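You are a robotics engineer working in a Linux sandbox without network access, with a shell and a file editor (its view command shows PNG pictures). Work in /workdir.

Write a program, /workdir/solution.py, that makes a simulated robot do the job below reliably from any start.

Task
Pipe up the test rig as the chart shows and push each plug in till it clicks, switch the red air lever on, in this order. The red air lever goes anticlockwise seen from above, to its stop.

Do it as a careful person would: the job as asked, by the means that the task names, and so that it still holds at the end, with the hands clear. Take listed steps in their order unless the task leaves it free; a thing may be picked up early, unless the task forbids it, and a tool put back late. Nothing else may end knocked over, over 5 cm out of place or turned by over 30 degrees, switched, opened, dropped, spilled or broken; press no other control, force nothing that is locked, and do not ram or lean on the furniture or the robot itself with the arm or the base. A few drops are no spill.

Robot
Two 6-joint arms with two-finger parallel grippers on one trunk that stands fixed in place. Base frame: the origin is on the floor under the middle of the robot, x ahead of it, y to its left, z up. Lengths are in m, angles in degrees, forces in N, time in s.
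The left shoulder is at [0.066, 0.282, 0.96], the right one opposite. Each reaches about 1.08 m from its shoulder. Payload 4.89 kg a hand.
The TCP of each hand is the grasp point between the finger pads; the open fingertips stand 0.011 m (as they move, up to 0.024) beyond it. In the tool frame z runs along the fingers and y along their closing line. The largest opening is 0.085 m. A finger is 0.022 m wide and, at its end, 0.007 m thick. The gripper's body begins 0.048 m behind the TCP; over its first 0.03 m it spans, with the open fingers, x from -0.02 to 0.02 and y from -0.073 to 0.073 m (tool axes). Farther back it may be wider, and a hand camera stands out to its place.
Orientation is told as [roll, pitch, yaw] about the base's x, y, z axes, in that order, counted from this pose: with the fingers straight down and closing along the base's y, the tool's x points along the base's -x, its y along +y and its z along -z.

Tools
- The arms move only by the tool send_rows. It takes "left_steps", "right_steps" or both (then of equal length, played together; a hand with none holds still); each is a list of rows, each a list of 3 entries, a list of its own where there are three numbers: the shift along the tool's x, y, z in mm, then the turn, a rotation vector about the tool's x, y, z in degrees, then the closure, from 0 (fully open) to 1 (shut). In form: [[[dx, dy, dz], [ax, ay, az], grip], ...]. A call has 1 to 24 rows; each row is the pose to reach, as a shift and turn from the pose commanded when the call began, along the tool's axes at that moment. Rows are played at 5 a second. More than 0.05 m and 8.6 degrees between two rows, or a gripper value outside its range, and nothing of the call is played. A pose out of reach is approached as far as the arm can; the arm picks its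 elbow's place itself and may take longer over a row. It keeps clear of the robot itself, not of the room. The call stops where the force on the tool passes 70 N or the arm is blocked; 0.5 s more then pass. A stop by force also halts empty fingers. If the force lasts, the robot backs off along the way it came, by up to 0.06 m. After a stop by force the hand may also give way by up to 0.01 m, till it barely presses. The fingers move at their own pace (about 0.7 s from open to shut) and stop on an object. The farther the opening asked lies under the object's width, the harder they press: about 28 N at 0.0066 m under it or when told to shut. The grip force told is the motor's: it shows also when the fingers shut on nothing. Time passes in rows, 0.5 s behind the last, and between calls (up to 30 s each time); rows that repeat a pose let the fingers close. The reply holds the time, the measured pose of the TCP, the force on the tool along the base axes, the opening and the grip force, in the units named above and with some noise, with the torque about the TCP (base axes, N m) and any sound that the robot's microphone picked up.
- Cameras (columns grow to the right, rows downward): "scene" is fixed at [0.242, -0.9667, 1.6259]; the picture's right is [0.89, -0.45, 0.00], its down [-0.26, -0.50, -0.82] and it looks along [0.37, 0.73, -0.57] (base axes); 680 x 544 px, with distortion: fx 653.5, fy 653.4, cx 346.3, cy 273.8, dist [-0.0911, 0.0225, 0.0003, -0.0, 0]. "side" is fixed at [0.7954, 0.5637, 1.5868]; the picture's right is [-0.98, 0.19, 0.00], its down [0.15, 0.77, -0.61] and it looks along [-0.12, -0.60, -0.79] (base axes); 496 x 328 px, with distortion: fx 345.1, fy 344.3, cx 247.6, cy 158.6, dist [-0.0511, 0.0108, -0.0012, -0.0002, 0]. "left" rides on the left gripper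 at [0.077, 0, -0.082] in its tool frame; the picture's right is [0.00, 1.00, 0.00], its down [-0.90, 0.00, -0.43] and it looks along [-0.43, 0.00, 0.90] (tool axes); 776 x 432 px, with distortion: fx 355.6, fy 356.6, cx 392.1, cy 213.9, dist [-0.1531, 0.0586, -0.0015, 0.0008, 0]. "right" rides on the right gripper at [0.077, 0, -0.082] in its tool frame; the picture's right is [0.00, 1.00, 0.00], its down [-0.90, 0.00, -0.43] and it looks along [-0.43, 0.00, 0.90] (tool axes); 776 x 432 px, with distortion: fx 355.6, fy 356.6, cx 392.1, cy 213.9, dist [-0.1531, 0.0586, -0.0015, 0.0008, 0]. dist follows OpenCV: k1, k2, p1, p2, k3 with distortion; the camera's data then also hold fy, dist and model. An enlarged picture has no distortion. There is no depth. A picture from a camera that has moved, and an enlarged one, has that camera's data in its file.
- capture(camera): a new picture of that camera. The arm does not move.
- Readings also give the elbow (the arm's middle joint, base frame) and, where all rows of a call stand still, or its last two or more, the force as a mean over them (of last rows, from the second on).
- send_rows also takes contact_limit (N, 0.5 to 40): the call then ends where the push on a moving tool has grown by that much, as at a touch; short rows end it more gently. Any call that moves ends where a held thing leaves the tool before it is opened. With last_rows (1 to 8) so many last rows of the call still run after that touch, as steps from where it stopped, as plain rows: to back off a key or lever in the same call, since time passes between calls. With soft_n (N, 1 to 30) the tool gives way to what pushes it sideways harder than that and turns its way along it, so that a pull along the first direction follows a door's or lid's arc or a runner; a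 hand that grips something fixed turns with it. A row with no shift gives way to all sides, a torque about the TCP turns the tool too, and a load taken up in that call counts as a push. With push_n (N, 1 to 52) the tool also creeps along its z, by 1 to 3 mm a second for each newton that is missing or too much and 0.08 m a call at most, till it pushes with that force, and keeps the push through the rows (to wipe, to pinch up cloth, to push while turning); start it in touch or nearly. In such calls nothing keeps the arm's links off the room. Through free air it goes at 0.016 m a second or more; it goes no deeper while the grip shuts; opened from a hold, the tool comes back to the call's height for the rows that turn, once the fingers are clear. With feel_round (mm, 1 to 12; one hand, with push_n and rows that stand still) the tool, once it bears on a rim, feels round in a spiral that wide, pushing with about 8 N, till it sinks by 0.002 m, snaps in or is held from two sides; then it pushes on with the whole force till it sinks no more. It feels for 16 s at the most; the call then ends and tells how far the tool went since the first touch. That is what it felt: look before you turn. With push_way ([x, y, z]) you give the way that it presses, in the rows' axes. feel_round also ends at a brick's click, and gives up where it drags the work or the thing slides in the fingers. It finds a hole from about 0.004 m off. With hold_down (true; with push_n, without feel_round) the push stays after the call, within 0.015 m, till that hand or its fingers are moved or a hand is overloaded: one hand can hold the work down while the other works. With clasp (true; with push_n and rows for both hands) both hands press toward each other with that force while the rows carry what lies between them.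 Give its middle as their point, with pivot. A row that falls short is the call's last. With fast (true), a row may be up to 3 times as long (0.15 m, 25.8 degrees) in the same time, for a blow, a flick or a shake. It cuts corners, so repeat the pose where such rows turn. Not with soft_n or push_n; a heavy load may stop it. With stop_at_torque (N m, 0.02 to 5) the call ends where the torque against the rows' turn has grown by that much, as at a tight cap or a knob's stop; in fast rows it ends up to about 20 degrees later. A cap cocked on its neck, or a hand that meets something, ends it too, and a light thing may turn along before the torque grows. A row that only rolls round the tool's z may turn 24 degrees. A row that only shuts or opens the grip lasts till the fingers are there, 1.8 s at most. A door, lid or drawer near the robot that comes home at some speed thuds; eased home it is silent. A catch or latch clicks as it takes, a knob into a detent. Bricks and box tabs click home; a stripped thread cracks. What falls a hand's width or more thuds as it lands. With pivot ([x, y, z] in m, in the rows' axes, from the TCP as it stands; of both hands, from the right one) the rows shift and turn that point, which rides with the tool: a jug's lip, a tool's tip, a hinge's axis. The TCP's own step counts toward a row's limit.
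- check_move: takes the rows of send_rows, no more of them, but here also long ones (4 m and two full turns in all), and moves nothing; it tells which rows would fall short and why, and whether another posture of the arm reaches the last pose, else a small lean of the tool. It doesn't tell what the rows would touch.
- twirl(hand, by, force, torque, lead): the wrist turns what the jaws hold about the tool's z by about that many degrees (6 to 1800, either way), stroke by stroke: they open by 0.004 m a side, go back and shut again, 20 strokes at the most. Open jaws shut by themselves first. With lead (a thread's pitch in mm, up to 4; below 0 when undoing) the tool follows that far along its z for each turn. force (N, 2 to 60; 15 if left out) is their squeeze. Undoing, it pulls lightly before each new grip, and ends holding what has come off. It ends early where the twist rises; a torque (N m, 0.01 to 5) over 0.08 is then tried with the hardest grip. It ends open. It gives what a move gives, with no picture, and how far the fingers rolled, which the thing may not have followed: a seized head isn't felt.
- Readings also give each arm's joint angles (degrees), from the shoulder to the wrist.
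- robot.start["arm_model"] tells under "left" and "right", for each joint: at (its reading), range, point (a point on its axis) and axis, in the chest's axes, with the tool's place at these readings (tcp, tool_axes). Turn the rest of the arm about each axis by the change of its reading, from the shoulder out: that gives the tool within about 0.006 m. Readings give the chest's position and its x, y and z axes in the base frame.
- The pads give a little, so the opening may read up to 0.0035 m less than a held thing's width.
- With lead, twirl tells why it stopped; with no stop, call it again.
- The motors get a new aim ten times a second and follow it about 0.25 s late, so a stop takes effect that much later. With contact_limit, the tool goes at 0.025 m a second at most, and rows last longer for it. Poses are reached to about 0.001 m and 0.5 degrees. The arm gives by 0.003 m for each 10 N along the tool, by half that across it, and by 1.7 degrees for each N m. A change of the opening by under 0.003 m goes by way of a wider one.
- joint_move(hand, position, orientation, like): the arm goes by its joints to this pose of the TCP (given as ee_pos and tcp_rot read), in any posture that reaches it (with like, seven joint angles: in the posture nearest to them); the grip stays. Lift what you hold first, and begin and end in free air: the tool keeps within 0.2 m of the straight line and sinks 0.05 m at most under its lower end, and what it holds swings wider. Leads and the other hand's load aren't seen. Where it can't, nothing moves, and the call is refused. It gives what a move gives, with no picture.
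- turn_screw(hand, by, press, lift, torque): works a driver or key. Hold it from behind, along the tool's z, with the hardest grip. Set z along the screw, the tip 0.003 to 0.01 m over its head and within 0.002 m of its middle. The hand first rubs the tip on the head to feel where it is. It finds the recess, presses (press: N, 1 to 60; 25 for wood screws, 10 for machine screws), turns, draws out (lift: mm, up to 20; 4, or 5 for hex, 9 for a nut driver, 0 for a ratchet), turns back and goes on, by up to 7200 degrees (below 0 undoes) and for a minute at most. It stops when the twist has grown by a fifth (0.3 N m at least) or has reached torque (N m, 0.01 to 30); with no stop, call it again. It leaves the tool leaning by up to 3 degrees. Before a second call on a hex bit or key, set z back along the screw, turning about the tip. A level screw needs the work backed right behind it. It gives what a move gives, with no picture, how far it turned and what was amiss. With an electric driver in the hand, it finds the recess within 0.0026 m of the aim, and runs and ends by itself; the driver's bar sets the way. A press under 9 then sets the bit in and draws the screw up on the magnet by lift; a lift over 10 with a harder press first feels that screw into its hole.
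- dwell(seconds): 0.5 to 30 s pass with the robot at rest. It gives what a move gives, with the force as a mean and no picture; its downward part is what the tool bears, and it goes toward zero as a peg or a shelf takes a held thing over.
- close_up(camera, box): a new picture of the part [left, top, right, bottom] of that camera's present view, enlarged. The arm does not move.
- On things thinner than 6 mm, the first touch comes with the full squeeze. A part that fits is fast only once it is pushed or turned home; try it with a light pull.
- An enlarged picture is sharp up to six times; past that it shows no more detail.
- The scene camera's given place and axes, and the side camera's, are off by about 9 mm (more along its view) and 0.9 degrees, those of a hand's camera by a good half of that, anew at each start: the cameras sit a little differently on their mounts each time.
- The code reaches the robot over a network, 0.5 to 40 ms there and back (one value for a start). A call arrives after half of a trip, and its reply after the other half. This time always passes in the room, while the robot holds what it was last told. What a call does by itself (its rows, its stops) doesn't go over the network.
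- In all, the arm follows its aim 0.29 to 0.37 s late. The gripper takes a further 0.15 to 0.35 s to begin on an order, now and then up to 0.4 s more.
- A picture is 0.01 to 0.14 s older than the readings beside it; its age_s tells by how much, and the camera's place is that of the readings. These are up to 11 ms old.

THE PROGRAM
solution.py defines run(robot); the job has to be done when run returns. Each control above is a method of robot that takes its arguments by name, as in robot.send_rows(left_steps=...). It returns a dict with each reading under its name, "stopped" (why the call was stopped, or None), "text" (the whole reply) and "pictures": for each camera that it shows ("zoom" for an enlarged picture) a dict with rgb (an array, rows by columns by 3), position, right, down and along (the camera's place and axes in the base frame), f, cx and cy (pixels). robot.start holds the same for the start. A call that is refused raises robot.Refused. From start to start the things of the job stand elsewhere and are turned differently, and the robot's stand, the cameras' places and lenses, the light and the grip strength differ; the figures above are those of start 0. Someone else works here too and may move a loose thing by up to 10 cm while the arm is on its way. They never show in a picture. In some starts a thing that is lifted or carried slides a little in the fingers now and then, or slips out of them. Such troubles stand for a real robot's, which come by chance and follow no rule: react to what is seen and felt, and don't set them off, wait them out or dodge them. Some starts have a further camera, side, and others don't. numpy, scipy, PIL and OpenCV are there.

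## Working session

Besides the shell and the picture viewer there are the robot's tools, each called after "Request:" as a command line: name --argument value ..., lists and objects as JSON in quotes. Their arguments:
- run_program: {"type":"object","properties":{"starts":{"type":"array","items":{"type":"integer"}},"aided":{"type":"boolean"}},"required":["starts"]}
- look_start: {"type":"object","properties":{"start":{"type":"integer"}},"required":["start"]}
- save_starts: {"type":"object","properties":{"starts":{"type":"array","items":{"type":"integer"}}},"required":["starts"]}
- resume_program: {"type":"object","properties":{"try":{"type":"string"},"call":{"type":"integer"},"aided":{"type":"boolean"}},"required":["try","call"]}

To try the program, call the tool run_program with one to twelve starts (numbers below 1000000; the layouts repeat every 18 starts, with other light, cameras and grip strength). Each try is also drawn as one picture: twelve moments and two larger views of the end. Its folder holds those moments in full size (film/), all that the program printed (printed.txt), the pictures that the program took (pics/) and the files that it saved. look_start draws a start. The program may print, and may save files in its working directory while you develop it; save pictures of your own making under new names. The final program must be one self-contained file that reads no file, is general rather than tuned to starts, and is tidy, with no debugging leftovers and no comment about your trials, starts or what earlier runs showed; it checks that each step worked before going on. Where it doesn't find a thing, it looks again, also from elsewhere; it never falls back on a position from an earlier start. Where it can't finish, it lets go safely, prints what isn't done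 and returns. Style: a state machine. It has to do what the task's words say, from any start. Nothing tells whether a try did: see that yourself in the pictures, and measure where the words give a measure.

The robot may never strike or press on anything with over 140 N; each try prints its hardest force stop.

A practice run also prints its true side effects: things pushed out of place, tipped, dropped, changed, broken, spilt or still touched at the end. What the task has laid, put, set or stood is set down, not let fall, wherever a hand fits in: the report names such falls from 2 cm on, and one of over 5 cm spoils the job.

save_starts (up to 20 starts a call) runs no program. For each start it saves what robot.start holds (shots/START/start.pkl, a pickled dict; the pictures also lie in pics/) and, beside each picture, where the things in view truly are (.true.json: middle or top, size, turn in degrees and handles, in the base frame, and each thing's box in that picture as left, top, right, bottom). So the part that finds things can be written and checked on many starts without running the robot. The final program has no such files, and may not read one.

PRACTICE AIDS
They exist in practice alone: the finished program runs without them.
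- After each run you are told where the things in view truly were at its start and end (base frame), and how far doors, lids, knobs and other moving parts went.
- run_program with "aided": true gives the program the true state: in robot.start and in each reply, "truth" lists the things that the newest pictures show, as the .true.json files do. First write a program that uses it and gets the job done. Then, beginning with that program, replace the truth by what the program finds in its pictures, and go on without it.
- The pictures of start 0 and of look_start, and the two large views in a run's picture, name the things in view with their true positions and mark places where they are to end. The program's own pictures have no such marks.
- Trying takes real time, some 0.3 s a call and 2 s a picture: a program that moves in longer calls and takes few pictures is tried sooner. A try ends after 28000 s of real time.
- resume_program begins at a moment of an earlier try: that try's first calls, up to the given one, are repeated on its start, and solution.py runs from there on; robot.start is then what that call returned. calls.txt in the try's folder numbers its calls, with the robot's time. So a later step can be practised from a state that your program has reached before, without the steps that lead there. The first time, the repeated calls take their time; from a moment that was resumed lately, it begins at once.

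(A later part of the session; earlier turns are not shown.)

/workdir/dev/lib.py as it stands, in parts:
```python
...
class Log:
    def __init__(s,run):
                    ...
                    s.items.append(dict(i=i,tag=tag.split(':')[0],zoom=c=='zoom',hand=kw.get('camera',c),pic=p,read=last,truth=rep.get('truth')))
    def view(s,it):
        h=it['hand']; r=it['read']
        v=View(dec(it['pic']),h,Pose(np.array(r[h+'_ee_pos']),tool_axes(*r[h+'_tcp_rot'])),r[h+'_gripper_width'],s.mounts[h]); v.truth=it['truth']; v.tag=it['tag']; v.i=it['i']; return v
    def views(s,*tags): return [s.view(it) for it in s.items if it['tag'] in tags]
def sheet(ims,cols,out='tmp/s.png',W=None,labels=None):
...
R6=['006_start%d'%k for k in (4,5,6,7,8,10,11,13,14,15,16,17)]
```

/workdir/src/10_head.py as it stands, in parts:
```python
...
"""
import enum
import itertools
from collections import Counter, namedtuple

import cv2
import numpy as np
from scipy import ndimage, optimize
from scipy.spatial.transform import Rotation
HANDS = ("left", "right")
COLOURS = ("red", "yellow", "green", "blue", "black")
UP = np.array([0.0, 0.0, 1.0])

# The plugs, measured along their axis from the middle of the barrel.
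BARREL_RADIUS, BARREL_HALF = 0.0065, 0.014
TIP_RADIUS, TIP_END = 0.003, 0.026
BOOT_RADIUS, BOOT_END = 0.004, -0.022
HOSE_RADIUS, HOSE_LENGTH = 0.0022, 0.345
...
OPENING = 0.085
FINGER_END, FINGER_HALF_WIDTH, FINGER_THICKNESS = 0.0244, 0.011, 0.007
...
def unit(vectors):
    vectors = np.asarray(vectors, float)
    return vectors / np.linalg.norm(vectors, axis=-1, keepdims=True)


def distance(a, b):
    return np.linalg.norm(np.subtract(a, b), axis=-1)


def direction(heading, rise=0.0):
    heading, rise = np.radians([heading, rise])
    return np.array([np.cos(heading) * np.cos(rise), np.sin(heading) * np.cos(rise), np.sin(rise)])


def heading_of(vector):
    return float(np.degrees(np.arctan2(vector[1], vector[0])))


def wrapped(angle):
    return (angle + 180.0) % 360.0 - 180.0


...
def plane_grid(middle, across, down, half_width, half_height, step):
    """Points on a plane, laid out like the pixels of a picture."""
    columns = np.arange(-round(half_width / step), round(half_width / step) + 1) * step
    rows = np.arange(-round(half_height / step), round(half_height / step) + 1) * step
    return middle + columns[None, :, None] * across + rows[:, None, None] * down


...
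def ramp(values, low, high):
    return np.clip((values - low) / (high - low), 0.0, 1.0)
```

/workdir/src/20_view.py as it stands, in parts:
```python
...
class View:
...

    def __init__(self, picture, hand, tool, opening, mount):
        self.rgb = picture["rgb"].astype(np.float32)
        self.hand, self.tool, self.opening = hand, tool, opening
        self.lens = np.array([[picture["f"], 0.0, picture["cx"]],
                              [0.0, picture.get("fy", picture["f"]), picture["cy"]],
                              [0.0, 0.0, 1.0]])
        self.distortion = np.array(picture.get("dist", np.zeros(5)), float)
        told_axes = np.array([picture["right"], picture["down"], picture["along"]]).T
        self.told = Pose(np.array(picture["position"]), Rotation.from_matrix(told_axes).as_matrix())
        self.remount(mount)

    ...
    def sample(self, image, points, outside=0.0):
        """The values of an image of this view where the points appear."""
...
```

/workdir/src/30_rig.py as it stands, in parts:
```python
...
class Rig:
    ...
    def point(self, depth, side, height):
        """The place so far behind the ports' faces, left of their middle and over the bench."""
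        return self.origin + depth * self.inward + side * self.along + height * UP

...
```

View /workdir/tmp/s.png

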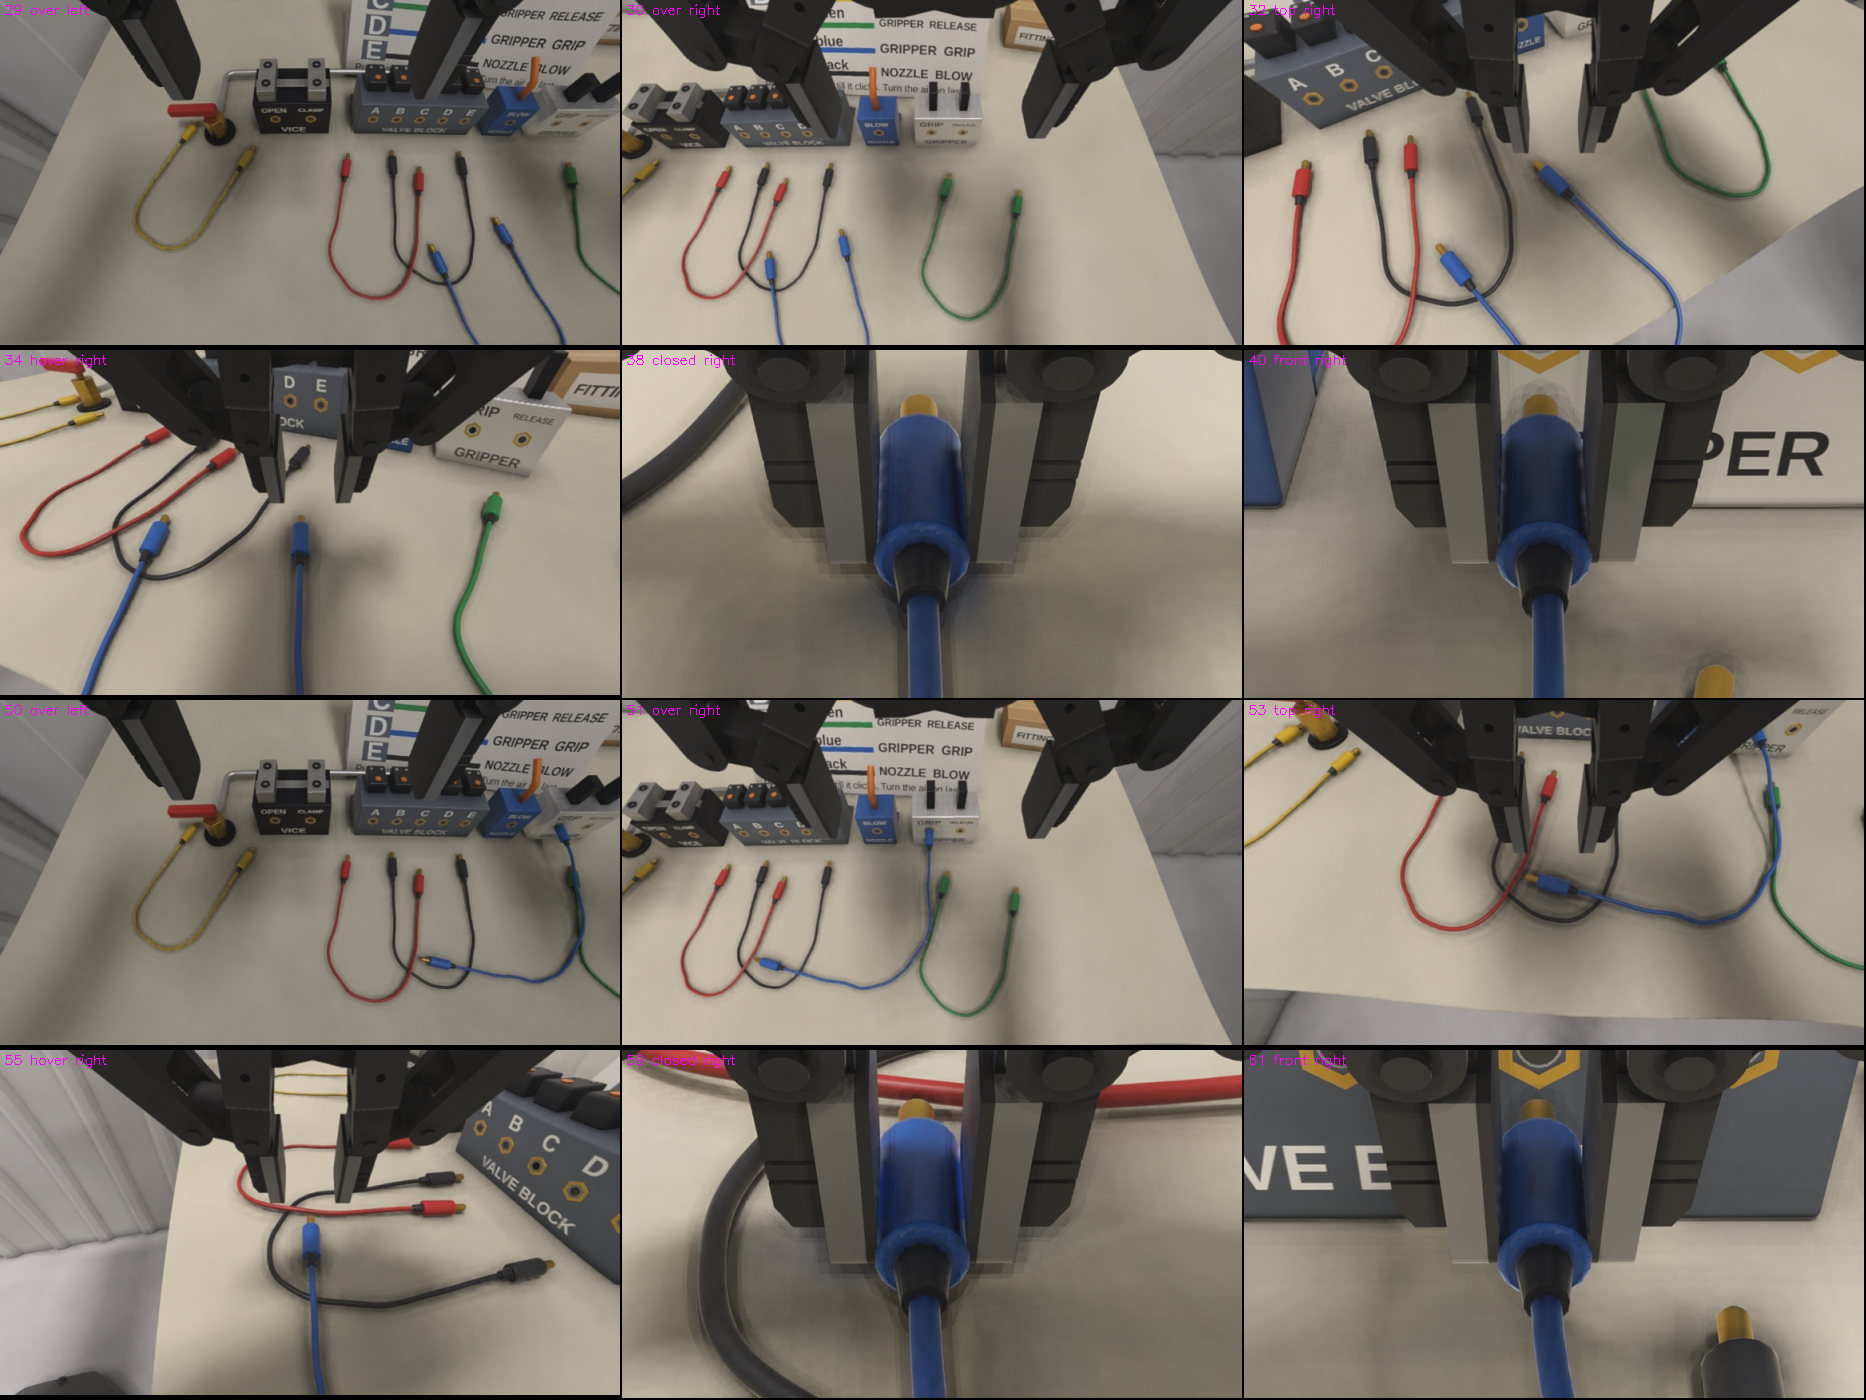

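```bash
cd /workdir && cat > tmp/a.py <<'E'
exec(open('/workdir/dev/lib.py').read())
for run in R6:
    L=Log(run); log=L.log
    for i,(tag,kw,rep) in enumerate(log):
        if kw.get('contact_limit')==24:
            h='left' if 'left_steps' in kw else 'right'
            y=rep[h+'_ee_pos'][1]
            tr=[t for j in range(i+1,min(i+9,len(log))) for t in (log[j][2].get('truth') or []) if log[j][0].startswith('over:capture') and 'plug' in t['name'] and abs(t['centre'][1]-y)<0.006 and t['centre'][2]>0.77]
            fin=[t for j in range(len(log)-2,len(log)) for t in (log[j][2].get('truth') or []) if 'plug' in t['name'] and abs(t['centre'][1]-y)<0.006 and t['centre'][2]>0.77]
            r1,r2=log[i+1][2],log[i+2][2]
            if rep['stopped'] or (tr and tr[0]['centre'][0]<0.8625) or (fin and fin[0]['centre'][0]<0.8625):
              print(run[4:],i,'push',rep[h+'_ee_pos'][0],rep[h+'_contact_force'][0],bool(rep['stopped']),'pull',r1[h+'_ee_pos'][0],r1[h+'_contact_force'][0],r1.get('heard'),'back',r2[h+'_ee_pos'][0],r2[h+'_contact_force'][0],'after',tr[0]['centre'] if tr else None,'final',fin[0]['centre'] if fin else None)
E
python tmp/a.py
```

```text
start4 44 push 0.8528 -3.9 True pull 0.8504 9.7 None back 0.8506 3.1 after [0.861, -0.076, 0.781] final [0.861, -0.076, 0.78]
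start4 65 push 0.8534 -20.4 False pull 0.8531 -1.7 None back 0.8532 -11.4 after [0.863, -0.271, 0.78] final [0.861, -0.27, 0.78]
start4 107 push 0.8533 -0.5 True pull 0.8501 9.1 None back 0.8502 3.0 after [0.86, -0.112, 0.78] final [0.86, -0.112, 0.78]
start4 164 push 0.8549 -1.8 True pull 0.8518 8.5 None back 0.8518 2.9 after [0.86, 0.032, 0.78] final [0.86, 0.032, 0.78]
start4 200 push 0.8539 -1.6 True pull 0.8514 9.3 None back 0.8514 5.4 after [0.861, -0.004, 0.78] final [0.861, -0.004, 0.78]
start4 221 push 0.8532 -1.9 True pull 0.8509 9.0 None back 0.8509 2.6 after [0.861, 0.176, 0.78] final [0.861, 0.176, 0.78]
start8 149 push 0.8531 -2.2 True pull 0.8506 9.4 None back 0.8507 3.6 after [0.861, 0.124, 0.78] final [0.861, 0.124, 0.78]
start10 170 push 0.8556 3.7 True pull 0.8496 2.9 None back 0.8497 -3.1 after [0.857, -0.004, 0.78] final [0.857, -0.004, 0.78]
start10 191 push 0.853 -1.2 True pull 0.8492 8.8 None back 0.8493 1.3 after [0.86, 0.176, 0.78] final [0.86, 0.176, 0.78]
start13 65 push 0.8524 -21.2 False pull 0.8521 -4.4 None back 0.8521 -8.9 after [0.863, -0.076, 0.78] final [0.861, -0.076, 0.78]
start14 65 push 0.8544 -2.6 True pull 0.8516 8.4 None back 0.8517 1.3 after [0.861, -0.271, 0.78] final [0.861, -0.271, 0.78]
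start14 107 push 0.8537 -1.1 True pull 0.852 9.6 None back 0.852 4.2 after [0.862, -0.112, 0.78] final [0.862, -0.112, 0.78]
start14 149 push 0.853 -1.3 True pull 0.8495 8.7 None back 0.8497 0.6 after [0.86, 0.124, 0.78] final [0.86, 0.124, 0.78]
start16 44 push 0.8533 -1.1 True pull 0.8507 8.3 None back 0.8508 2.8 after [0.861, -0.126, 0.78] final [0.861, -0.126, 0.78]
start16 65 push 0.8549 -1.7 True pull 0.8519 9.7 None back 0.8519 3.2 after [0.86, -0.321, 0.78] final [0.86, -0.321, 0.78]
start16 86 push 0.8529 -3.9 True pull 0.8508 10.0 None back 0.8508 4.1 after [0.861, -0.24, 0.779] final [0.861, -0.24, 0.779]
start16 107 push 0.853 -1.5 True pull 0.8501 9.1 None back 0.8501 2.7 after [0.86, -0.162, 0.78] final [0.86, -0.162, 0.78]
start16 128 push 0.8543 -1.6 True pull 0.852 8.5 None back 0.8521 0.8 after [0.861, 0.074, 0.78] final [0.861, 0.074, 0.78]
start16 149 push 0.8536 -2.1 True pull 0.8517 8.7 None back 0.8518 2.8 after [0.861, -0.018, 0.78] final [0.861, -0.018, 0.78]
start16 170 push 0.8526 -1.3 True pull 0.8506 8.8 None back 0.8506 3.2 after [0.862, -0.054, 0.78] final [0.862, -0.054, 0.78]
start16 191 push 0.8526 -1.0 True pull 0.8505 9.5 None back 0.8506 4.9 after [0.861, 0.126, 0.78] final [0.861, 0.126, 0.78]
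start16 233 push 0.8538 -1.9 True pull 0.8509 8.3 None back 0.851 2.5 after [0.86, -0.369, 0.779] final [0.86, -0.369, 0.779]
start17 65 push 0.853 -2.2 True pull 0.8509 9.0 None back 0.8509 2.5 after [0.861, -0.126, 0.78] final [0.861, -0.126, 0.78]
start17 86 push 0.8539 -1.8 True pull 0.8509 8.7 None back 0.851 3.3 after [0.861, -0.24, 0.78] final [0.861, -0.24, 0.78]
start17 107 push 0.8545 -1.2 True pull 0.8515 8.8 None back 0.8516 4.1 after [0.861, -0.162, 0.78] final [0.861, -0.162, 0.78]
start17 128 push 0.8534 -1.7 True pull 0.8508 9.5 None back 0.8509 2.2 after [0.861, -0.018, 0.78] final [0.861, -0.018, 0.78]
start17 149 push 0.8533 -1.9 True pull 0.8508 9.7 None back 0.8509 3.0 after [0.861, 0.074, 0.78] final [0.861, 0.074, 0.78]
start17 185 push 0.8529 -1.5 True pull 0.8503 6.5 None back 0.8503 1.9 after [0.861, -0.054, 0.78] final [0.861, -0.054, 0.78]
start17 206 push 0.8547 -4.9 True pull 0.8518 8.2 None back 0.8519 3.4 after [0.861, 0.126, 0.78] final [0.861, 0.126, 0.78]
start17 227 push 0.8535 -2.1 True pull 0.8507 8.6 None back 0.8508 2.7 after [0.861, -0.09, 0.78] final [0.861, -0.09, 0.78]
```

```bash
cd /workdir && cat > tmp/a.py <<'E'
exec(open('/workdir/dev/lib.py').read())
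L=Log('006_start10'); log=L.log
for i in range(166,175):
    tag,kw,rep=log[i]
    print(i,tag,{k:(len(v),v[-1]) if k.endswith('steps') else v for k,v in kw.items()})
    print('   ',[l for l in rep['text'].split('\n') if not l.startswith(('right','chest'))][:16])
E
python tmp/a.py | cut -c1-900
```

```text
166 front:close_up {'camera': 'left', 'box': [282, 228, 507, 353]}
    ['3.32 times; it has an f, cx and cy of its own']
167 push:send_rows {'left_steps': (5, [[-11.500550392104712, -0.9799623149886264, 6.844254029701965], [-0.33436561512776053, 0.1997536901568185, -0.09443288169513893], 1.0]), 'contact_limit': 6}
    ['t: 214.3', 'left_ee_pos: [0.8305, -0.0049, 0.8002]', 'left_tcp_rot: [0.4, -20.0, 0.1]', 'left_contact_force: [0.3, 0.0, 0.0]', 'left_ft_torque: [0.01, 0.0, 0.0]', 'left_gripper_width: 0.0129', 'left_gripper_force: 25.2', 'left_joint angles: [22.3, 58.0, 0.0, 60.9, 137.3, 97.9, 21.2]', 'left_elbow: [0.3935, 0.2761, 1.183]', "left joints allow a turn about the tool's z of: [190.0, -150.0]"]
168 push:send_rows {'left_steps': (3, [[-6.595537811288662, 0.6358842155083121, 1.9232716701608803], [0.4342019246710624, -0.00032801471770025546, 0.09396891304987978], 1.0]), 'contact_limit': 6}
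    ['t: 215.5', 'left_ee_pos: [0.8382, -0.0043, 0.8003]', 'left_tcp_rot: [-0.1, -19.8, -0.2]', 'left_contact_force: [1.4, -0.2, 0.3]', 'left_ft_torque: [-0.01, 0.0, 0.02]', 'left_gripper_width: 0.0129', 'left_gripper_force: 24.4', 'left_joint angles: [21.9, 58.7, 0.0, 59.4, 136.6, 97.1, 20.5]', 'left_elbow: [0.3946, 0.2779, 1.1783]', "left joints allow a turn about the tool's z of: [190.0, -150.0]"]
169 push:send_rows {'left_steps': (2, [[-2.144892447319276, 0.06946511232686299, 0.397186052235775], [-0.16807575329028523, -0.2001638920628909, -0.18788317285999806], 1.0]), 'contact_limit': 6}
    ['t: 216.5', 'left_ee_pos: [0.841, -0.0033, 0.8004]', 'left_tcp_rot: [-0.3, -20.2, 0.4]', 'left_contact_force: [-1.1, 0.1, 0.3]', 'left_ft_torque: [0.01, 0.0, -0.02]', 'left_gripper_width: 0.0129', 'left_gripper_force: 25.1', 'left_joint angles: [21.8, 58.9, 0.0, 59.2, 137.0, 97.2, 20.9]', 'left_elbow: [0.3924, 0.2784, 1.1803]', "left joints allow a turn about the tool's z of: [190.0, -150.0]"]
170 push:send_rows {'left_steps': (11, [[-19.18170666086654, -1.045251315531177, 6.793757757482988], [-0.16253467319318066, 0.20098193806311904, 0.3751130440152693], 1.0]), 'contact_limit': 24}
    ['t: 219.5', 'left_ee_pos: [0.8556, -0.0042, 0.7998]', 'left_tcp_rot: [0.2, -19.5, 0.0]', 'left_contact_force: [3.7, -0.1, -0.7]', 'left_ft_torque: [-0.03, 0.0, -0.04]', 'left_gripper_width: 0.0129', 'left_gripper_force: 24.6', 'left_joint angles: [21.5, 61.0, 0.0, 54.6, 133.8, 97.2, 20.3]', 'left_elbow: [0.4023, 0.2753, 1.1669]', "left joints allow a turn about the tool's z of: [190.0, -150.0]", 'heard: snap', "stopped in row 11 (left hand): the force on the tool changed by as much as was asked; the commanded pose now lies on the row's line, as far along as the tool got"]
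171 push:send_rows {'left_steps': (6, [[5.655848946553077, 0.0069912203135745156, -2.002828953408917], [0.0, 0.0, 0.0], 1.0])}
    ['t: 221.3', 'left_ee_pos: [0.8496, -0.004, 0.8001]', 'left_tcp_rot: [0.1, -20.0, 0.0]', 'left_contact_force: [2.9, 1.1, -0.4]', 'left_mean force: [6.0, 0.47, -1.04]', 'left_ft_torque: [-0.01, -0.06, 0.05]', 'left_gripper_width: 0.0129', 'left_gripper_force: 24.5', 'left_joint angles: [21.7, 60.1, 0.0, 56.6, 135.4, 97.4, 20.5]', 'left_elbow: [0.4014, 0.2803, 1.1699]', "left joints allow a turn about the tool's z of: [190.0, -150.0]"]
172 push:send_rows {'left_steps': (2, [[-1.8793852415718182, -0.0011938749157097905, 0.6840392447986666], [0.0, 0.0, 0.0], 1.0])}
    ['t: 222.3', 'left_ee_pos: [0.8497, -0.0042, 0.8002]', 'left_tcp_rot: [0.3, -19.7, 0.1]', 'left_contact_force: [-3.1, 3.2, 0.3]', 'left_ft_torque: [0.06, 0.05, 0.12]', 'left_gripper_width: 0.0129', 'left_gripper_force: 24.2', 'left_joint angles: [21.7, 60.3, 0.0, 56.1, 134.7, 97.4, 20.6]', 'left_elbow: [0.4012, 0.2783, 1.1726]', "left joints allow a turn about the tool's z of: [190.0, -150.0]"]
173 push:send_rows {'left_steps': (1, [[0.0, 0.0, 0.0], [0.0, 0.0, 0.0], 0.7411764705882353])}
    ['t: 224.3', 'left_ee_pos: [0.8497, -0.0042, 0.8003]', 'left_tcp_rot: [0.3, -19.7, 0.1]', 'left_contact_force: [0.2, 0.3, -0.8]', 'left_mean force: [-0.13, 0.24, -0.09]', 'left_ft_torque: [-0.03, -0.03, -0.02]', 'left_gripper_width: 0.0217', 'left_gripper_force: 0.0', 'left_joint angles: [21.7, 60.3, 0.0, 56.1, 134.6, 97.4, 20.6]', 'left_elbow: [0.4012, 0.2783, 1.1726]', "left joints allow a turn about the tool's z of: [190.0, -150.0]"]
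174 push:send_rows {'left_steps': (5, [[0.5235473394618673, 0.5832820413862154, -99.99692835404261], [0.0, 0.0, 0.0], 0.7411764705882353])}
    ['t: 226.0', 'left_ee_pos: [0.8146, -0.0039, 0.8953]', 'left_tcp_rot: [0.2, -19.9, -0.4]', 'left_contact_force: [0.5, -0.2, -0.9]', 'left_ft_torque: [0.01, -0.03, -0.05]', 'left_gripper_width: 0.0217', 'left_gripper_force: 0.1', 'left_joint angles: [22.5, 49.6, 0.0, 61.9, 130.0, 97.6, 21.0]', 'left_elbow: [0.3555, 0.2888, 1.2325]', "left joints allow a turn about the tool's z of: [190.0, -150.0]"]
```

```bash
cd /workdir && cat > tmp/a.py <<'E'
exec(open('/workdir/dev/lib.py').read())
import collections
D=collections.defaultdict(list)
for run in R6:
    L=Log(run); wb={}
    for v in L.views('over','top','hover'):
        rig=L.rig
        g=plane_grid(rig.point(-0.15,0,0),rig.along,rig.inward,0.35,0.12,0.01)
        s=v.sample(v.rgb,g,outside=np.nan).reshape(-1,3); s=s[~np.isnan(s[:,0])]; s=s[s[:,1]>np.median(s[:,1])*0.8]
        b=np.median(s,0); wb.setdefault(v.hand,[]).append(b)
        for t in v.truth or []:
            if 'plug' in t['name'] and t['centre'][2]<0.749 and v.tag!='over':
                c=np.array(t['centre']); d=direction(t['yaw']+90)
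                if distance(c,v.place)>0.27: continue
                for nm,s_ in ((t['name'][:-5],-0.002),('tip',0.019)):
                    x=v.sample(v.rgb,c+s_*d,outside=np.nan)
                    if not np.isnan(x[0]): D[nm].append(x/b)
    print(run,{h:(np.round(np.median(w,0)),np.round(np.percentile(np.array(w)[:,1],[0,100])),np.round(np.std(np.log(np.array(w)[:,0]/np.array(w)[:,2])),3)) for h,w in wb.items()})
for k,x in D.items():
    x=np.array(x); n=x/x.sum(1,keepdims=True)
    print(k,len(x),np.round(np.percentile(x,[10,50,90],axis=0),2).tolist(),np.round(np.percentile(n,[10,50,90],axis=0),2).tolist())
E
python tmp/a.py
```

```text
006_start4 {'left': (array([119., 111.,  98.], dtype=float32), array([ 92., 125.]), np.float32(0.005)), 'right': (array([125., 115., 101.], dtype=float32), array([ 94., 124.]), np.float32(0.006))}
006_start5 {'left': (array([117., 110.,  97.], dtype=float32), array([ 93., 120.]), np.float32(0.004)), 'right': (array([125., 117., 101.], dtype=float32), array([ 94., 128.]), np.float32(0.006))}
006_start6 {'left': (array([141., 132., 113.], dtype=float32), array([117., 144.]), np.float32(0.005)), 'right': (array([137., 130., 118.], dtype=float32), array([119., 148.]), np.float32(0.006))}
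006_start7 {'left': (array([141., 130., 115.], dtype=float32), array([120., 140.]), np.float32(0.005)), 'right': (array([146., 133., 115.], dtype=float32), array([118., 149.]), np.float32(0.005))}
006_start8 {'left': (array([142., 138., 131.], dtype=float32), array([102., 152.]), np.float32(0.009)), 'right': (array([129., 123., 115.], dtype=float32), array([106., 138.]), np.float32(0.005))}
006_start10 {'left': (array([145., 139., 126.], dtype=float32), array([ 93., 156.]), np.float32(0.01)), 'right': (array([177., 167., 150.], dtype=float32), array([138., 180.]), np.float32(0.004))}
006_start11 {'left': (array([155., 146., 128.], dtype=float32), array([123., 154.]), np.float32(0.008)), 'right': (array([161., 144., 118.], dtype=float32), array([112., 154.]), np.float32(0.007))}
006_start13 {'left': (array([134., 127., 108.], dtype=float32), array([114., 136.]), np.float32(0.003)), 'right': (array([124., 116.,  96.], dtype=float32), array([ 97., 130.]), np.float32(0.004))}
006_start14 {'left': (array([127., 117.,  97.], dtype=float32), array([107., 130.]), np.float32(0.006)), 'right': (array([124., 110.,  92.], dtype=float32), array([100., 130.]), np.float32(0.007))}
006_start15 {'left': (array([125., 115.,  97.], dtype=float32), array([105., 129.]), np.float32(0.007)), 'right': (array([155., 144., 124.], dtype=float32), array([133., 160.]), np.float32(0.005))}
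006_start16 {'left': (array([127., 115.,  99.], dtype=float32), array([102., 125.]), np.float32(0.011)), 'right': (array([117., 115., 102.], dtype=float32), array([ 97., 134.]), np.float32(0.006))}
006_start17 {'left': (array([152., 140., 123.], dtype=float32), array([124., 153.]), np.float32(0.004)), 'right': (array([140., 131., 117.], dtype=float32), array([116., 143.]), np.float32(0.006))}
blue 68 [[0.23, 0.35, 0.66], [0.29, 0.47, 0.91], [0.35, 0.57, 1.12]] [[0.16, 0.28, 0.53], [0.18, 0.28, 0.54], [0.19, 0.29, 0.56]]
tip 474 [[0.56, 0.45, 0.24], [0.73, 0.6, 0.31], [0.93, 0.76, 0.43]] [[0.39, 0.33, 0.17], [0.45, 0.37, 0.18], [0.47, 0.38, 0.25]]
green 76 [[0.27, 0.56, 0.38], [0.31, 0.67, 0.44], [0.34, 0.74, 0.5]] [[0.21, 0.45, 0.31], [0.22, 0.47, 0.31], [0.23, 0.48, 0.32]]
red 115 [[0.64, 0.25, 0.26], [0.81, 0.3, 0.31], [0.99, 0.37, 0.39]] [[0.54, 0.2, 0.21], [0.57, 0.21, 0.22], [0.59, 0.23, 0.24]]
black 98 [[0.24, 0.24, 0.27], [0.3, 0.3, 0.34], [0.35, 0.36, 0.41]] [[0.31, 0.32, 0.36], [0.31, 0.32, 0.36], [0.32, 0.33, 0.37]]
yellow 109 [[0.83, 0.7, 0.22], [0.99, 0.85, 0.27], [1.12, 0.97, 0.38]] [[0.45, 0.39, 0.11], [0.47, 0.4, 0.13], [0.48, 0.41, 0.16]]
```

```bash
cd /workdir && python - <<'E'
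import re
s=open('src/10_head.py').read()
s=s.replace('''import enum
import itertools
''','''import enum
import functools
import itertools
''')
s=s.replace('''COLOURS = ("red", "yellow", "green", "blue", "black")
''','''COLOURS = ("red", "yellow", "green", "blue", "black")
# The shares of red, green and blue in each hue, where the bench counts as grey.
HUES = {"red": (0.57, 0.21, 0.22), "yellow": (0.46, 0.385, 0.155),
        "green": (0.22, 0.47, 0.31), "blue": (0.18, 0.28, 0.54)}
''')
open('src/10_head.py','w').write(s)
s=open('src/20_view.py').read()
s=s.replace('''    def __init__(self, picture, hand, tool, opening, mount):
        self.rgb = picture["rgb"].astype(np.float32)
''','''    def __init__(self, picture, hand, tool, opening, mount, white):
        self.rgb = (picture["rgb"] / white).astype(np.float32)
''')
s=s.rstrip('\n')+'''

    @functools.cached_property
    def clear(self):
        """1 where the hand's own fingers are not in the way, else 0."""
        clear = np.ones(self.rgb.shape[:2], np.float32)
        for corners in finger_hulls(self.opening):
            pixels = self.pixels(self.tool.place + corners @ self.tool.axes.T)
            cv2.fillConvexPoly(clear, cv2.convexHull(pixels.round().astype(np.int32)), 0.0)
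        return clear

    @functools.cached_property
    def masks(self):
        """For each colour, how surely each pixel has it, from 0 to 1."""
        tint = (self.rgb + 2) / (self.rgb + 2).sum(2, keepdims=True) - 1 / 3
        strength = np.linalg.norm(tint, axis=2) + 1e-6
        masks = {}
        for colour, hue in HUES.items():
            hue = np.float32(hue) - 1 / 3
            part = tint @ hue / np.linalg.norm(hue)
            masks[colour] = ramp(part / np.linalg.norm(hue), 0.25, 0.65) * ramp(part / strength, 0.86, 0.93)
        light = self.rgb.max(2)
        usual = np.percentile(light[self.clear > 0], 70)
        lit = self.clear * (light > 0.5 * usual) * (strength < 0.05) + np.float32(0.01)
        window = (round(self.lens[0, 0] / 8),) * 2
        background = cv2.blur(lit * np.where(lit > 0.5, light, usual), window) / cv2.blur(lit, window)
        masks["black"] = ramp(light / background, 0.7, 0.4) * ramp(strength, 0.11, 0.07)
        return {colour: mask * self.clear for colour, mask in masks.items()}


def finger_hulls(opening):
    """The corners of convex bodies that enclose the fingers and their links, in the tool frame."""
    half, end = opening / 2, FINGER_END - 0.0134 * (opening / OPENING) ** 3
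    pad = [(FINGER_HALF_WIDTH, y, z) for y, z in
           ((half, end), (half + 0.008, end), (half, end - 0.04), (half + 0.024, end - 0.04), (half + 0.014, end - 0.008))]
    link = [(x, y, z) for x, y, z in
            ((0.02, half, end - 0.04), (0.02, half + 0.024, end - 0.034), (0.02, 0.01, -0.06), (0.02, 0.075, -0.06))]
    return [np.array([(front * x, side * y, z) for x, y, z in part for front in (1, -1)])
            for part in (pad, link) for side in (1, -1)]


'''
open('src/20_view.py','w').write(s)
s=open('dev/lib.py').read()
s=s.replace("s.mounts[h]); v.truth","s.mounts[h],s.white[h]); v.truth")
s=s.replace("    def view(s,it):","""        s.white=s.d.get('white') or {h:np.ones(3) for h in HANDS}
        if not s.d.get('white'):
            vs=s.views('cal'); s.white={h:bench_white([v for v in vs if v.hand==h],s.rig) for h in HANDS}
    def view(s,it):""")
open('dev/lib.py','w').write(s)
s=open('src/30_rig.py').read()
s=s.rstrip('\n')+'''


def bench_white(views, rig):
    """The tint that the bench has in these pictures."""
    grid = plane_grid(rig.point(-0.08, 0, 0), rig.along, rig.inward, rig.half_length, 0.05, 0.005)
    colours = np.vstack([view.sample(view.rgb, grid)[view.sample(view.clear, grid) > 0.99] for view in views])
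    return np.median((colours + 1) / (colours + 1).mean(1, keepdims=True), axis=0)


'''
open('src/30_rig.py','w').write(s)
E
cat > tmp/a.py <<'E'
exec(open('/workdir/dev/lib.py').read())
PAL=dict(red=(255,0,0),yellow=(255,220,0),green=(0,200,0),blue=(0,60,255),black=(0,0,0))
def show(v):
    im=np.full(v.rgb.shape,220.)
    for c,m in v.masks.items(): im=im*(1-m[...,None])+m[...,None]*np.array(PAL[c])
    im[v.clear==0]=v.rgb[v.clear==0]*0.7+[90,0,90]
    return im[::-1,::-1]
L=Log('006_start8'); print(L.white)
its=[it for it in L.items if it['tag'] in('over','top','hover','closed','front')]
vs=[L.view(it) for it in its[12:18]]
t=time.time(); vs[0].masks; print(time.time()-t)
sheet([x for v in vs for x in (v.rgb[::-1,::-1],show(v))],4,W=480)
E
python tmp/a.py
```

```text
{'left': array([1.0339916, 1.0027653, 0.9624053], dtype=float32), 'right': array([1.054434 , 1.0035038, 0.9412827], dtype=float32)}
0.03773808479309082
```

View /workdir/tmp/s.png

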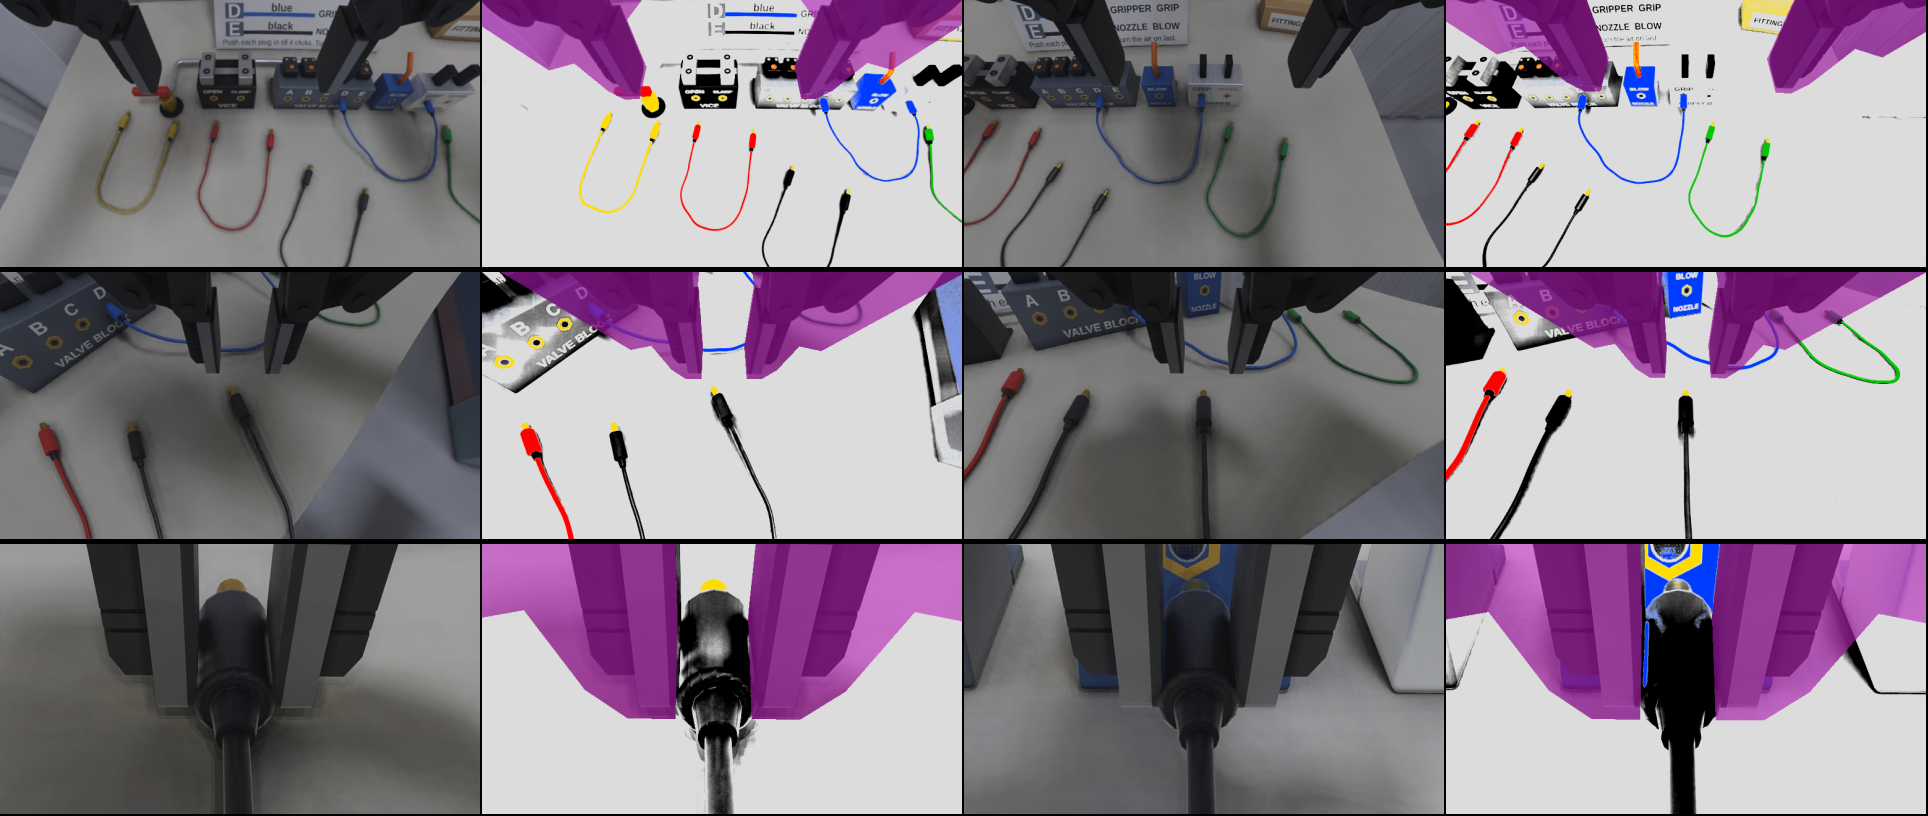

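```bash
cd /workdir && cat > src/40_plugs.py <<'E'
# ---------------------------------------------------------------- the plugs

class Plug(namedtuple("Plug", "colour middle axis")):
    """A plug: the middle of its barrel, and the axis that points to its tip."""

    @property
    def heading(self):
        return heading_of(self.axis)

    @property
    def rise(self):
        return float(np.degrees(np.arcsin(self.axis[2])))

    def point(self, along):
        return self.middle + np.multiply.outer(along, self.axis)

    def sections(self):
        """Colour, rear end, front end and radius of each part, from the hose to the tip."""
        return ((self.colour, BOOT_END - 0.008, BOOT_END, HOSE_RADIUS),
                ("black", BOOT_END, -BARREL_HALF, BOOT_RADIUS),
                (self.colour, -BARREL_HALF, BARREL_HALF, BARREL_RADIUS),
                ("yellow", BARREL_HALF, TIP_END, TIP_RADIUS))

    def silhouettes(self, origin, rays, blur):
        """How much each ray from the origin sees of each section, from 0 to 1."""
        cosine = rays @ self.axis
        sine = np.sqrt(np.maximum(1 - cosine ** 2, 1e-6))
        offset = origin - self.middle
        beside = rays @ np.cross(self.axis, offset) / sine
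        along = (offset @ self.axis - cosine * (rays @ offset)) / sine
        shares = []
        for _, rear, front, radius in self.sections():
            cap = np.abs(cosine) * np.sqrt(np.maximum(radius ** 2 - beside ** 2, 0) + 1e-7)
            beyond = np.abs(along - sine * (rear + front) / 2) - sine * (front - rear) / 2 - cap
            shares.append(special.expit(-np.maximum(np.abs(beside) - radius, beyond) / blur))
        free = np.ones(len(rays))
        for share in shares if offset @ self.axis < 0 else shares[::-1]:
            share *= free
            free -= share
        return shares


class Patch:
    """The part of a picture round a plug, as rays with their colours."""

    def __init__(self, view, plug, margin):
        self.origin = view.place
        sight = unit(plug.middle - view.place)
        across = unit(np.cross(sight, plug.axis))
        along = np.cross(across, sight)
        half_length = TIP_END * (along @ plug.axis) + BARREL_RADIUS * abs(sight @ plug.axis)
        self.pixel = max(distance(plug.middle, view.place) / view.lens[0, 0], margin / 12)
        grid = plane_grid(plug.middle, across, along, BARREL_RADIUS + margin, half_length + margin, self.pixel)
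        masks = {colour: view.sample(mask, grid).ravel() for colour, mask in view.masks.items()}
        shown = {plug.colour, "black", "yellow"}
        others = np.max([masks[colour] for colour in COLOURS if colour not in shown], axis=0)
        self.weights = view.sample(view.clear, grid).ravel() * (1 - others)
        self.masks = {colour: masks[colour] for colour in shown}
        self.rays = unit(grid - view.place).reshape(-1, 3)

    def errors(self, plug, blur):
        errors = {colour: mask.copy() for colour, mask in self.masks.items()}
        for section, share in zip(plug.sections(), plug.silhouettes(self.origin, self.rays, blur * self.pixel)):
            errors[section[0]] -= share
        if plug.colour != "black":
            errors["black"] *= 0.5
        return np.concatenate([error * self.weights for error in errors.values()]) * self.pixel * 1000

    def match(self, plug):
        """How much of the barrel is in sight, and how well it and the tip have their colours."""
        _, _, barrel, tip = plug.silhouettes(self.origin, self.rays, 0.3 * self.pixel)
        in_sight = barrel @ self.weights / (barrel.sum() + 1e-6)
        return in_sight, *((share * self.weights) @ self.masks[colour] / (share @ self.weights + 1e-6)
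                           for share, colour in ((barrel, plug.colour), (tip, "yellow")))


def fitted(guess, views, frame, slack, margins=(0.012, 0.005)):
    """The plug near the guess whose outline fits the pictures best.

    The slack tells how far it may be expected off the guess: along the three axes of the frame,
    and turned about the last two.
    """
    def moved(change):
        change = change * slack
        turn = Rotation.from_rotvec(frame[:, 1:] @ change[3:], degrees=True)
        return Plug(guess.colour, guess.middle + frame @ change[:3], turn.apply(guess.axis))

    def errors(change):
        plug = moved(change)
        return np.concatenate([patch.errors(plug, 0.5) for patch in patches] + [change])

    change = np.zeros(5)
    for margin in margins:
        patches = [Patch(view, moved(change), margin) for view in views]
        change = optimize.least_squares(errors, change + 1e-2, diff_step=None, ftol=1e-3, max_nfev=20, method="trf").x
    return moved(change)


def plug_frame(plug):
    """Axes ahead of the plug, to its left and above it."""
    left = unit(np.cross(UP, plug.axis))
    return np.array([plug.axis, left, np.cross(plug.axis, left)]).T


E
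sed -i 's/^from scipy import ndimage, optimize$/from scipy import ndimage, optimize, special/' src/10_head.py
cat > tmp/a.py <<'E'
exec(open('/workdir/dev/lib.py').read())
rng=np.random.default_rng(0)
def tplug(t): a=direction(t['yaw']+90,0); return Plug(t['name'][:-5],np.array(t['centre'])-0.002*a,a)
def draw(v,p,half=0.04,n=240):
    s=unit(p.middle-v.place); ac=unit(np.cross(s,p.axis)); al=np.cross(ac,s)
    g=plane_grid(p.middle,ac,-al,half*0.5,half,2*half/n); im=np.clip(v.sample(v.rgb,g)*1.4,0,255).astype(np.uint8)
    for sh in p.silhouettes(v.place,unit(g-v.place).reshape(-1,3),1e-5):
        cs,_=cv2.findContours((sh.reshape(g.shape[:2])>0.5).astype(np.uint8),cv2.RETR_LIST,cv2.CHAIN_APPROX_NONE)
        for c in cs: im[c[::2,0,1],c[::2,0,0]]=(0,255,255)
    return im
if __name__=='__main__':
  ims=[];E=[]
  for run in R6[:4]:
    L=Log(run); its=[it for it in L.items if it['tag'] in('top','hover','closed')]
    for a,b,c in zip(its,its[1:],its[2:]):
        if (a['tag'],b['tag'],c['tag'])!=('top','hover','closed'): continue
        vs=[L.view(a),L.view(b)]; tcp=np.array(c['read'][c['hand']+'_ee_pos'])
        t=min([t for t in b['truth'] if 'plug' in t['name']],key=lambda t:distance(t['centre'],tcp)); T=tplug(t)
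        g=Plug(T.colour,T.middle+rng.normal(0,0.002,3),direction(T.heading+rng.normal(0,8)))
        t0=time.time(); p=fitted(g,vs,plug_frame(g),np.array([.01,.01,.01,15,20])); dt=time.time()-t0
        e=np.r_[(p.middle-T.middle)@plug_frame(T)*1000,wrapped(p.heading-T.heading),p.rise]; E.append(e)
        print(run,T.colour,np.round(e,1),t['tilt'],np.round([Patch(v,p,0.004).match(p) for v in vs],2).tolist(),round(dt,2))
        if len(ims)<28: ims+=[draw(v,p) for v in vs]
  print(np.mean(E,0),np.std(E,0)); sheet(ims,14)
E
cp tmp/a.py dev/fitlib.py; python tmp/a.py
```

```text
006_start4 blue [-0.3  0.4  0.4 -0.8 -1.8] 90 [[1.0, 0.9, 0.72], [1.0, 0.87, 0.63]] 0.17
006_start4 blue [-0.5 -0.5 -0.7 -0.3 -1.5] 90 [[1.0, 0.91, 0.71], [1.0, 0.89, 0.63]] 0.19
006_start4 black [-0.5 -0.3 -0.3 -0.6  0.6] 90 [[1.0, 0.91, 0.73], [1.0, 0.89, 0.61]] 0.17
006_start4 black [ 0.1  0.2 -1.  -0.3 -0.4] 90 [[1.0, 0.85, 0.77], [1.0, 0.86, 0.7]] 0.18
006_start4 red [ 0.4  0.5 -1.5 -0.2 -0.9] 90 [[1.0, 0.92, 0.8], [1.0, 0.88, 0.79]] 0.27
006_start4 red [-0.3  0.5  0.2 -0.5 -5. ] 86 [[0.88, 0.84, 0.79], [0.86, 0.8, 0.68]] 0.21
006_start4 red [ 0.3  0.9 -0.7  0.2 -0.8] 90 [[1.0, 0.91, 0.77], [1.0, 0.9, 0.69]] 0.26
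006_start4 yellow [-0.3  0.7 -0.   0.1 -0.7] 90 [[1.0, 0.95, 0.85], [1.0, 0.93, 0.87]] 0.19
006_start4 yellow [-0.8  0.9 -0.4 -0.2 -1. ] 90 [[1.0, 0.94, 0.87], [1.0, 0.93, 0.85]] 0.21
006_start4 yellow [ 0.3  0.8 -0.6 -0.2 -1.2] 90 [[1.0, 0.94, 0.88], [1.0, 0.93, 0.85]] 0.22
006_start4 green [-1.3 -0.2  0.8 -0.3 -2.4] 90 [[1.0, 0.89, 0.76], [1.0, 0.85, 0.71]] 0.22
006_start4 green [ 0.9 -0.7 -1.9 -0.2 -1.4] 90 [[1.0, 0.88, 0.77], [1.0, 0.89, 0.72]] 0.29
006_start5 blue [-1.2  0.1  0.4 -0.1 -1.8] 90 [[1.0, 0.91, 0.71], [1.0, 0.89, 0.6]] 0.21
006_start5 blue [-1.2  0.3  0.1 -0.6 -1.9] 90 [[1.0, 0.91, 0.74], [1.0, 0.87, 0.6]] 0.17
006_start5 black [-0.8  0.7  0.1 -1.6 -1.8] 90 [[1.0, 0.73, 0.71], [1.0, 0.72, 0.62]] 0.18
006_start5 black [ 0.   0.4 -0.2 -0.3 -2.9] 90 [[1.0, 0.8, 0.82], [1.0, 0.82, 0.72]] 0.2
006_start5 red [-0.6  0.7  0.4  0.5 -1. ] 90 [[1.0, 0.91, 0.77], [1.0, 0.9, 0.66]] 0.22
006_start5 red [ 0.   0.5 -0.7  0.5 -1.3] 90 [[1.0, 0.91, 0.79], [1.0, 0.89, 0.69]] 0.18
006_start5 yellow [-0.7  0.4 -0.4  0.2 -0.6] 90 [[0.85, 0.93, 0.86], [0.84, 0.92, 0.79]] 0.17
006_start5 yellow [ 0.1  0.7 -1.   0.4 -1.3] 90 [[1.0, 0.94, 0.87], [1.0, 0.93, 0.85]] 0.18
006_start5 green [-0.5  0.2  0.5 -0.6 -1.9] 90 [[1.0, 0.88, 0.79], [1.0, 0.83, 0.67]] 0.17
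006_start5 green [ 0.8 -0.2 -1.2 -1.4 -2.5] 90 [[0.97, 0.89, 0.74], [0.92, 0.89, 0.69]] 0.2
006_start6 blue [-1.2 -0.4  1.4  0.1 -1.5] 90 [[1.0, 0.93, 0.73], [1.0, 0.89, 0.54]] 0.21
006_start6 blue [-1.9 -0.7  0.5 -0.2 -1.5] 90 [[1.0, 0.92, 0.76], [1.0, 0.89, 0.55]] 0.21
006_start6 black [-0.1 -1.1 -0.5 -1.1 -1.1] 90 [[1.0, 0.87, 0.77], [1.0, 0.8, 0.65]] 0.24
006_start6 black [-1.1 -1.2 -0.6  1.1  0.2] 90 [[1.0, 0.73, 0.83], [1.0, 0.8, 0.63]] 0.24
006_start6 red [ 0.6  0.9 -1.7  0.4 -0.3] 90 [[1.0, 0.92, 0.8], [1.0, 0.91, 0.71]] 0.26
006_start6 red [ 0.2 -0.1 -0.8  0.6 -1.3] 90 [[1.0, 0.91, 0.81], [1.0, 0.91, 0.75]] 0.22
006_start6 yellow [-1.5  0.5  1.1  0.  -0.8] 90 [[1.0, 0.94, 0.88], [1.0, 0.94, 0.76]] 0.21
006_start6 yellow [ 0.6 -0.1 -1.2 -0.5 -1.4] 90 [[1.0, 0.95, 0.88], [1.0, 0.94, 0.85]] 0.24
006_start6 green [-0.6 -0.5 -0.1 -0.5 -1.9] 90 [[1.0, 0.9, 0.78], [1.0, 0.88, 0.71]] 0.28
006_start6 green [-1.  -0.7  0.1 -0.1 -1.9] 90 [[1.0, 0.9, 0.8], [1.0, 0.86, 0.69]] 0.24
006_start6 green [ 1.2 -1.2 -1.3 -0.5 -1.6] 90 [[1.0, 0.89, 0.76], [1.0, 0.89, 0.66]] 0.2
006_start7 blue [-0.1  0.4  0.4 -0.1 -1.6] 90 [[1.0, 0.93, 0.73], [1.0, 0.91, 0.62]] 0.16
006_start7 blue [ 0.3 -0.3 -0.5 -0.  -1.9] 90 [[1.0, 0.92, 0.74], [1.0, 0.9, 0.64]] 0.21
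006_start7 black [ 1.1 -0.5 -1.5 -0.2 -2.2] 90 [[1.0, 0.8, 0.78], [1.0, 0.74, 0.74]] 0.16
006_start7 black [ 0.1 -0.4 -0.7  0.4 -0.1] 90 [[1.0, 0.7, 0.87], [1.0, 0.7, 0.81]] 0.15
006_start7 red [ 0.2 -0.5 -0.5  0.2 -1.8] 90 [[1.0, 0.9, 0.78], [1.0, 0.88, 0.68]] 0.15
006_start7 red [ 0.  -0.3 -0.9  0.6 -1.9] 90 [[1.0, 0.9, 0.79], [1.0, 0.88, 0.71]] 0.2
006_start7 yellow [-0.2 -0.4  0.5  0.6 -1.1] 90 [[1.0, 0.94, 0.85], [1.0, 0.93, 0.81]] 0.2
006_start7 yellow [-0.4 -0.4 -1.2 -0.1 -1.1] 90 [[1.0, 0.94, 0.84], [1.0, 0.92, 0.8]] 0.23
006_start7 green [-0.3 -0.6  0.1 -0.1 -2.3] 90 [[1.0, 0.89, 0.79], [1.0, 0.88, 0.73]] 0.21
006_start7 green [-1.1 -0.5 -0.3 -0.4 -2.6] 90 [[1.0, 0.89, 0.78], [1.0, 0.88, 0.75]] 0.19
[-0.2559377  -0.02537895 -0.35790122 -0.13989504 -1.47475751] [0.71040566 0.59576788 0.73925394 0.53050594 0.90374841]
```

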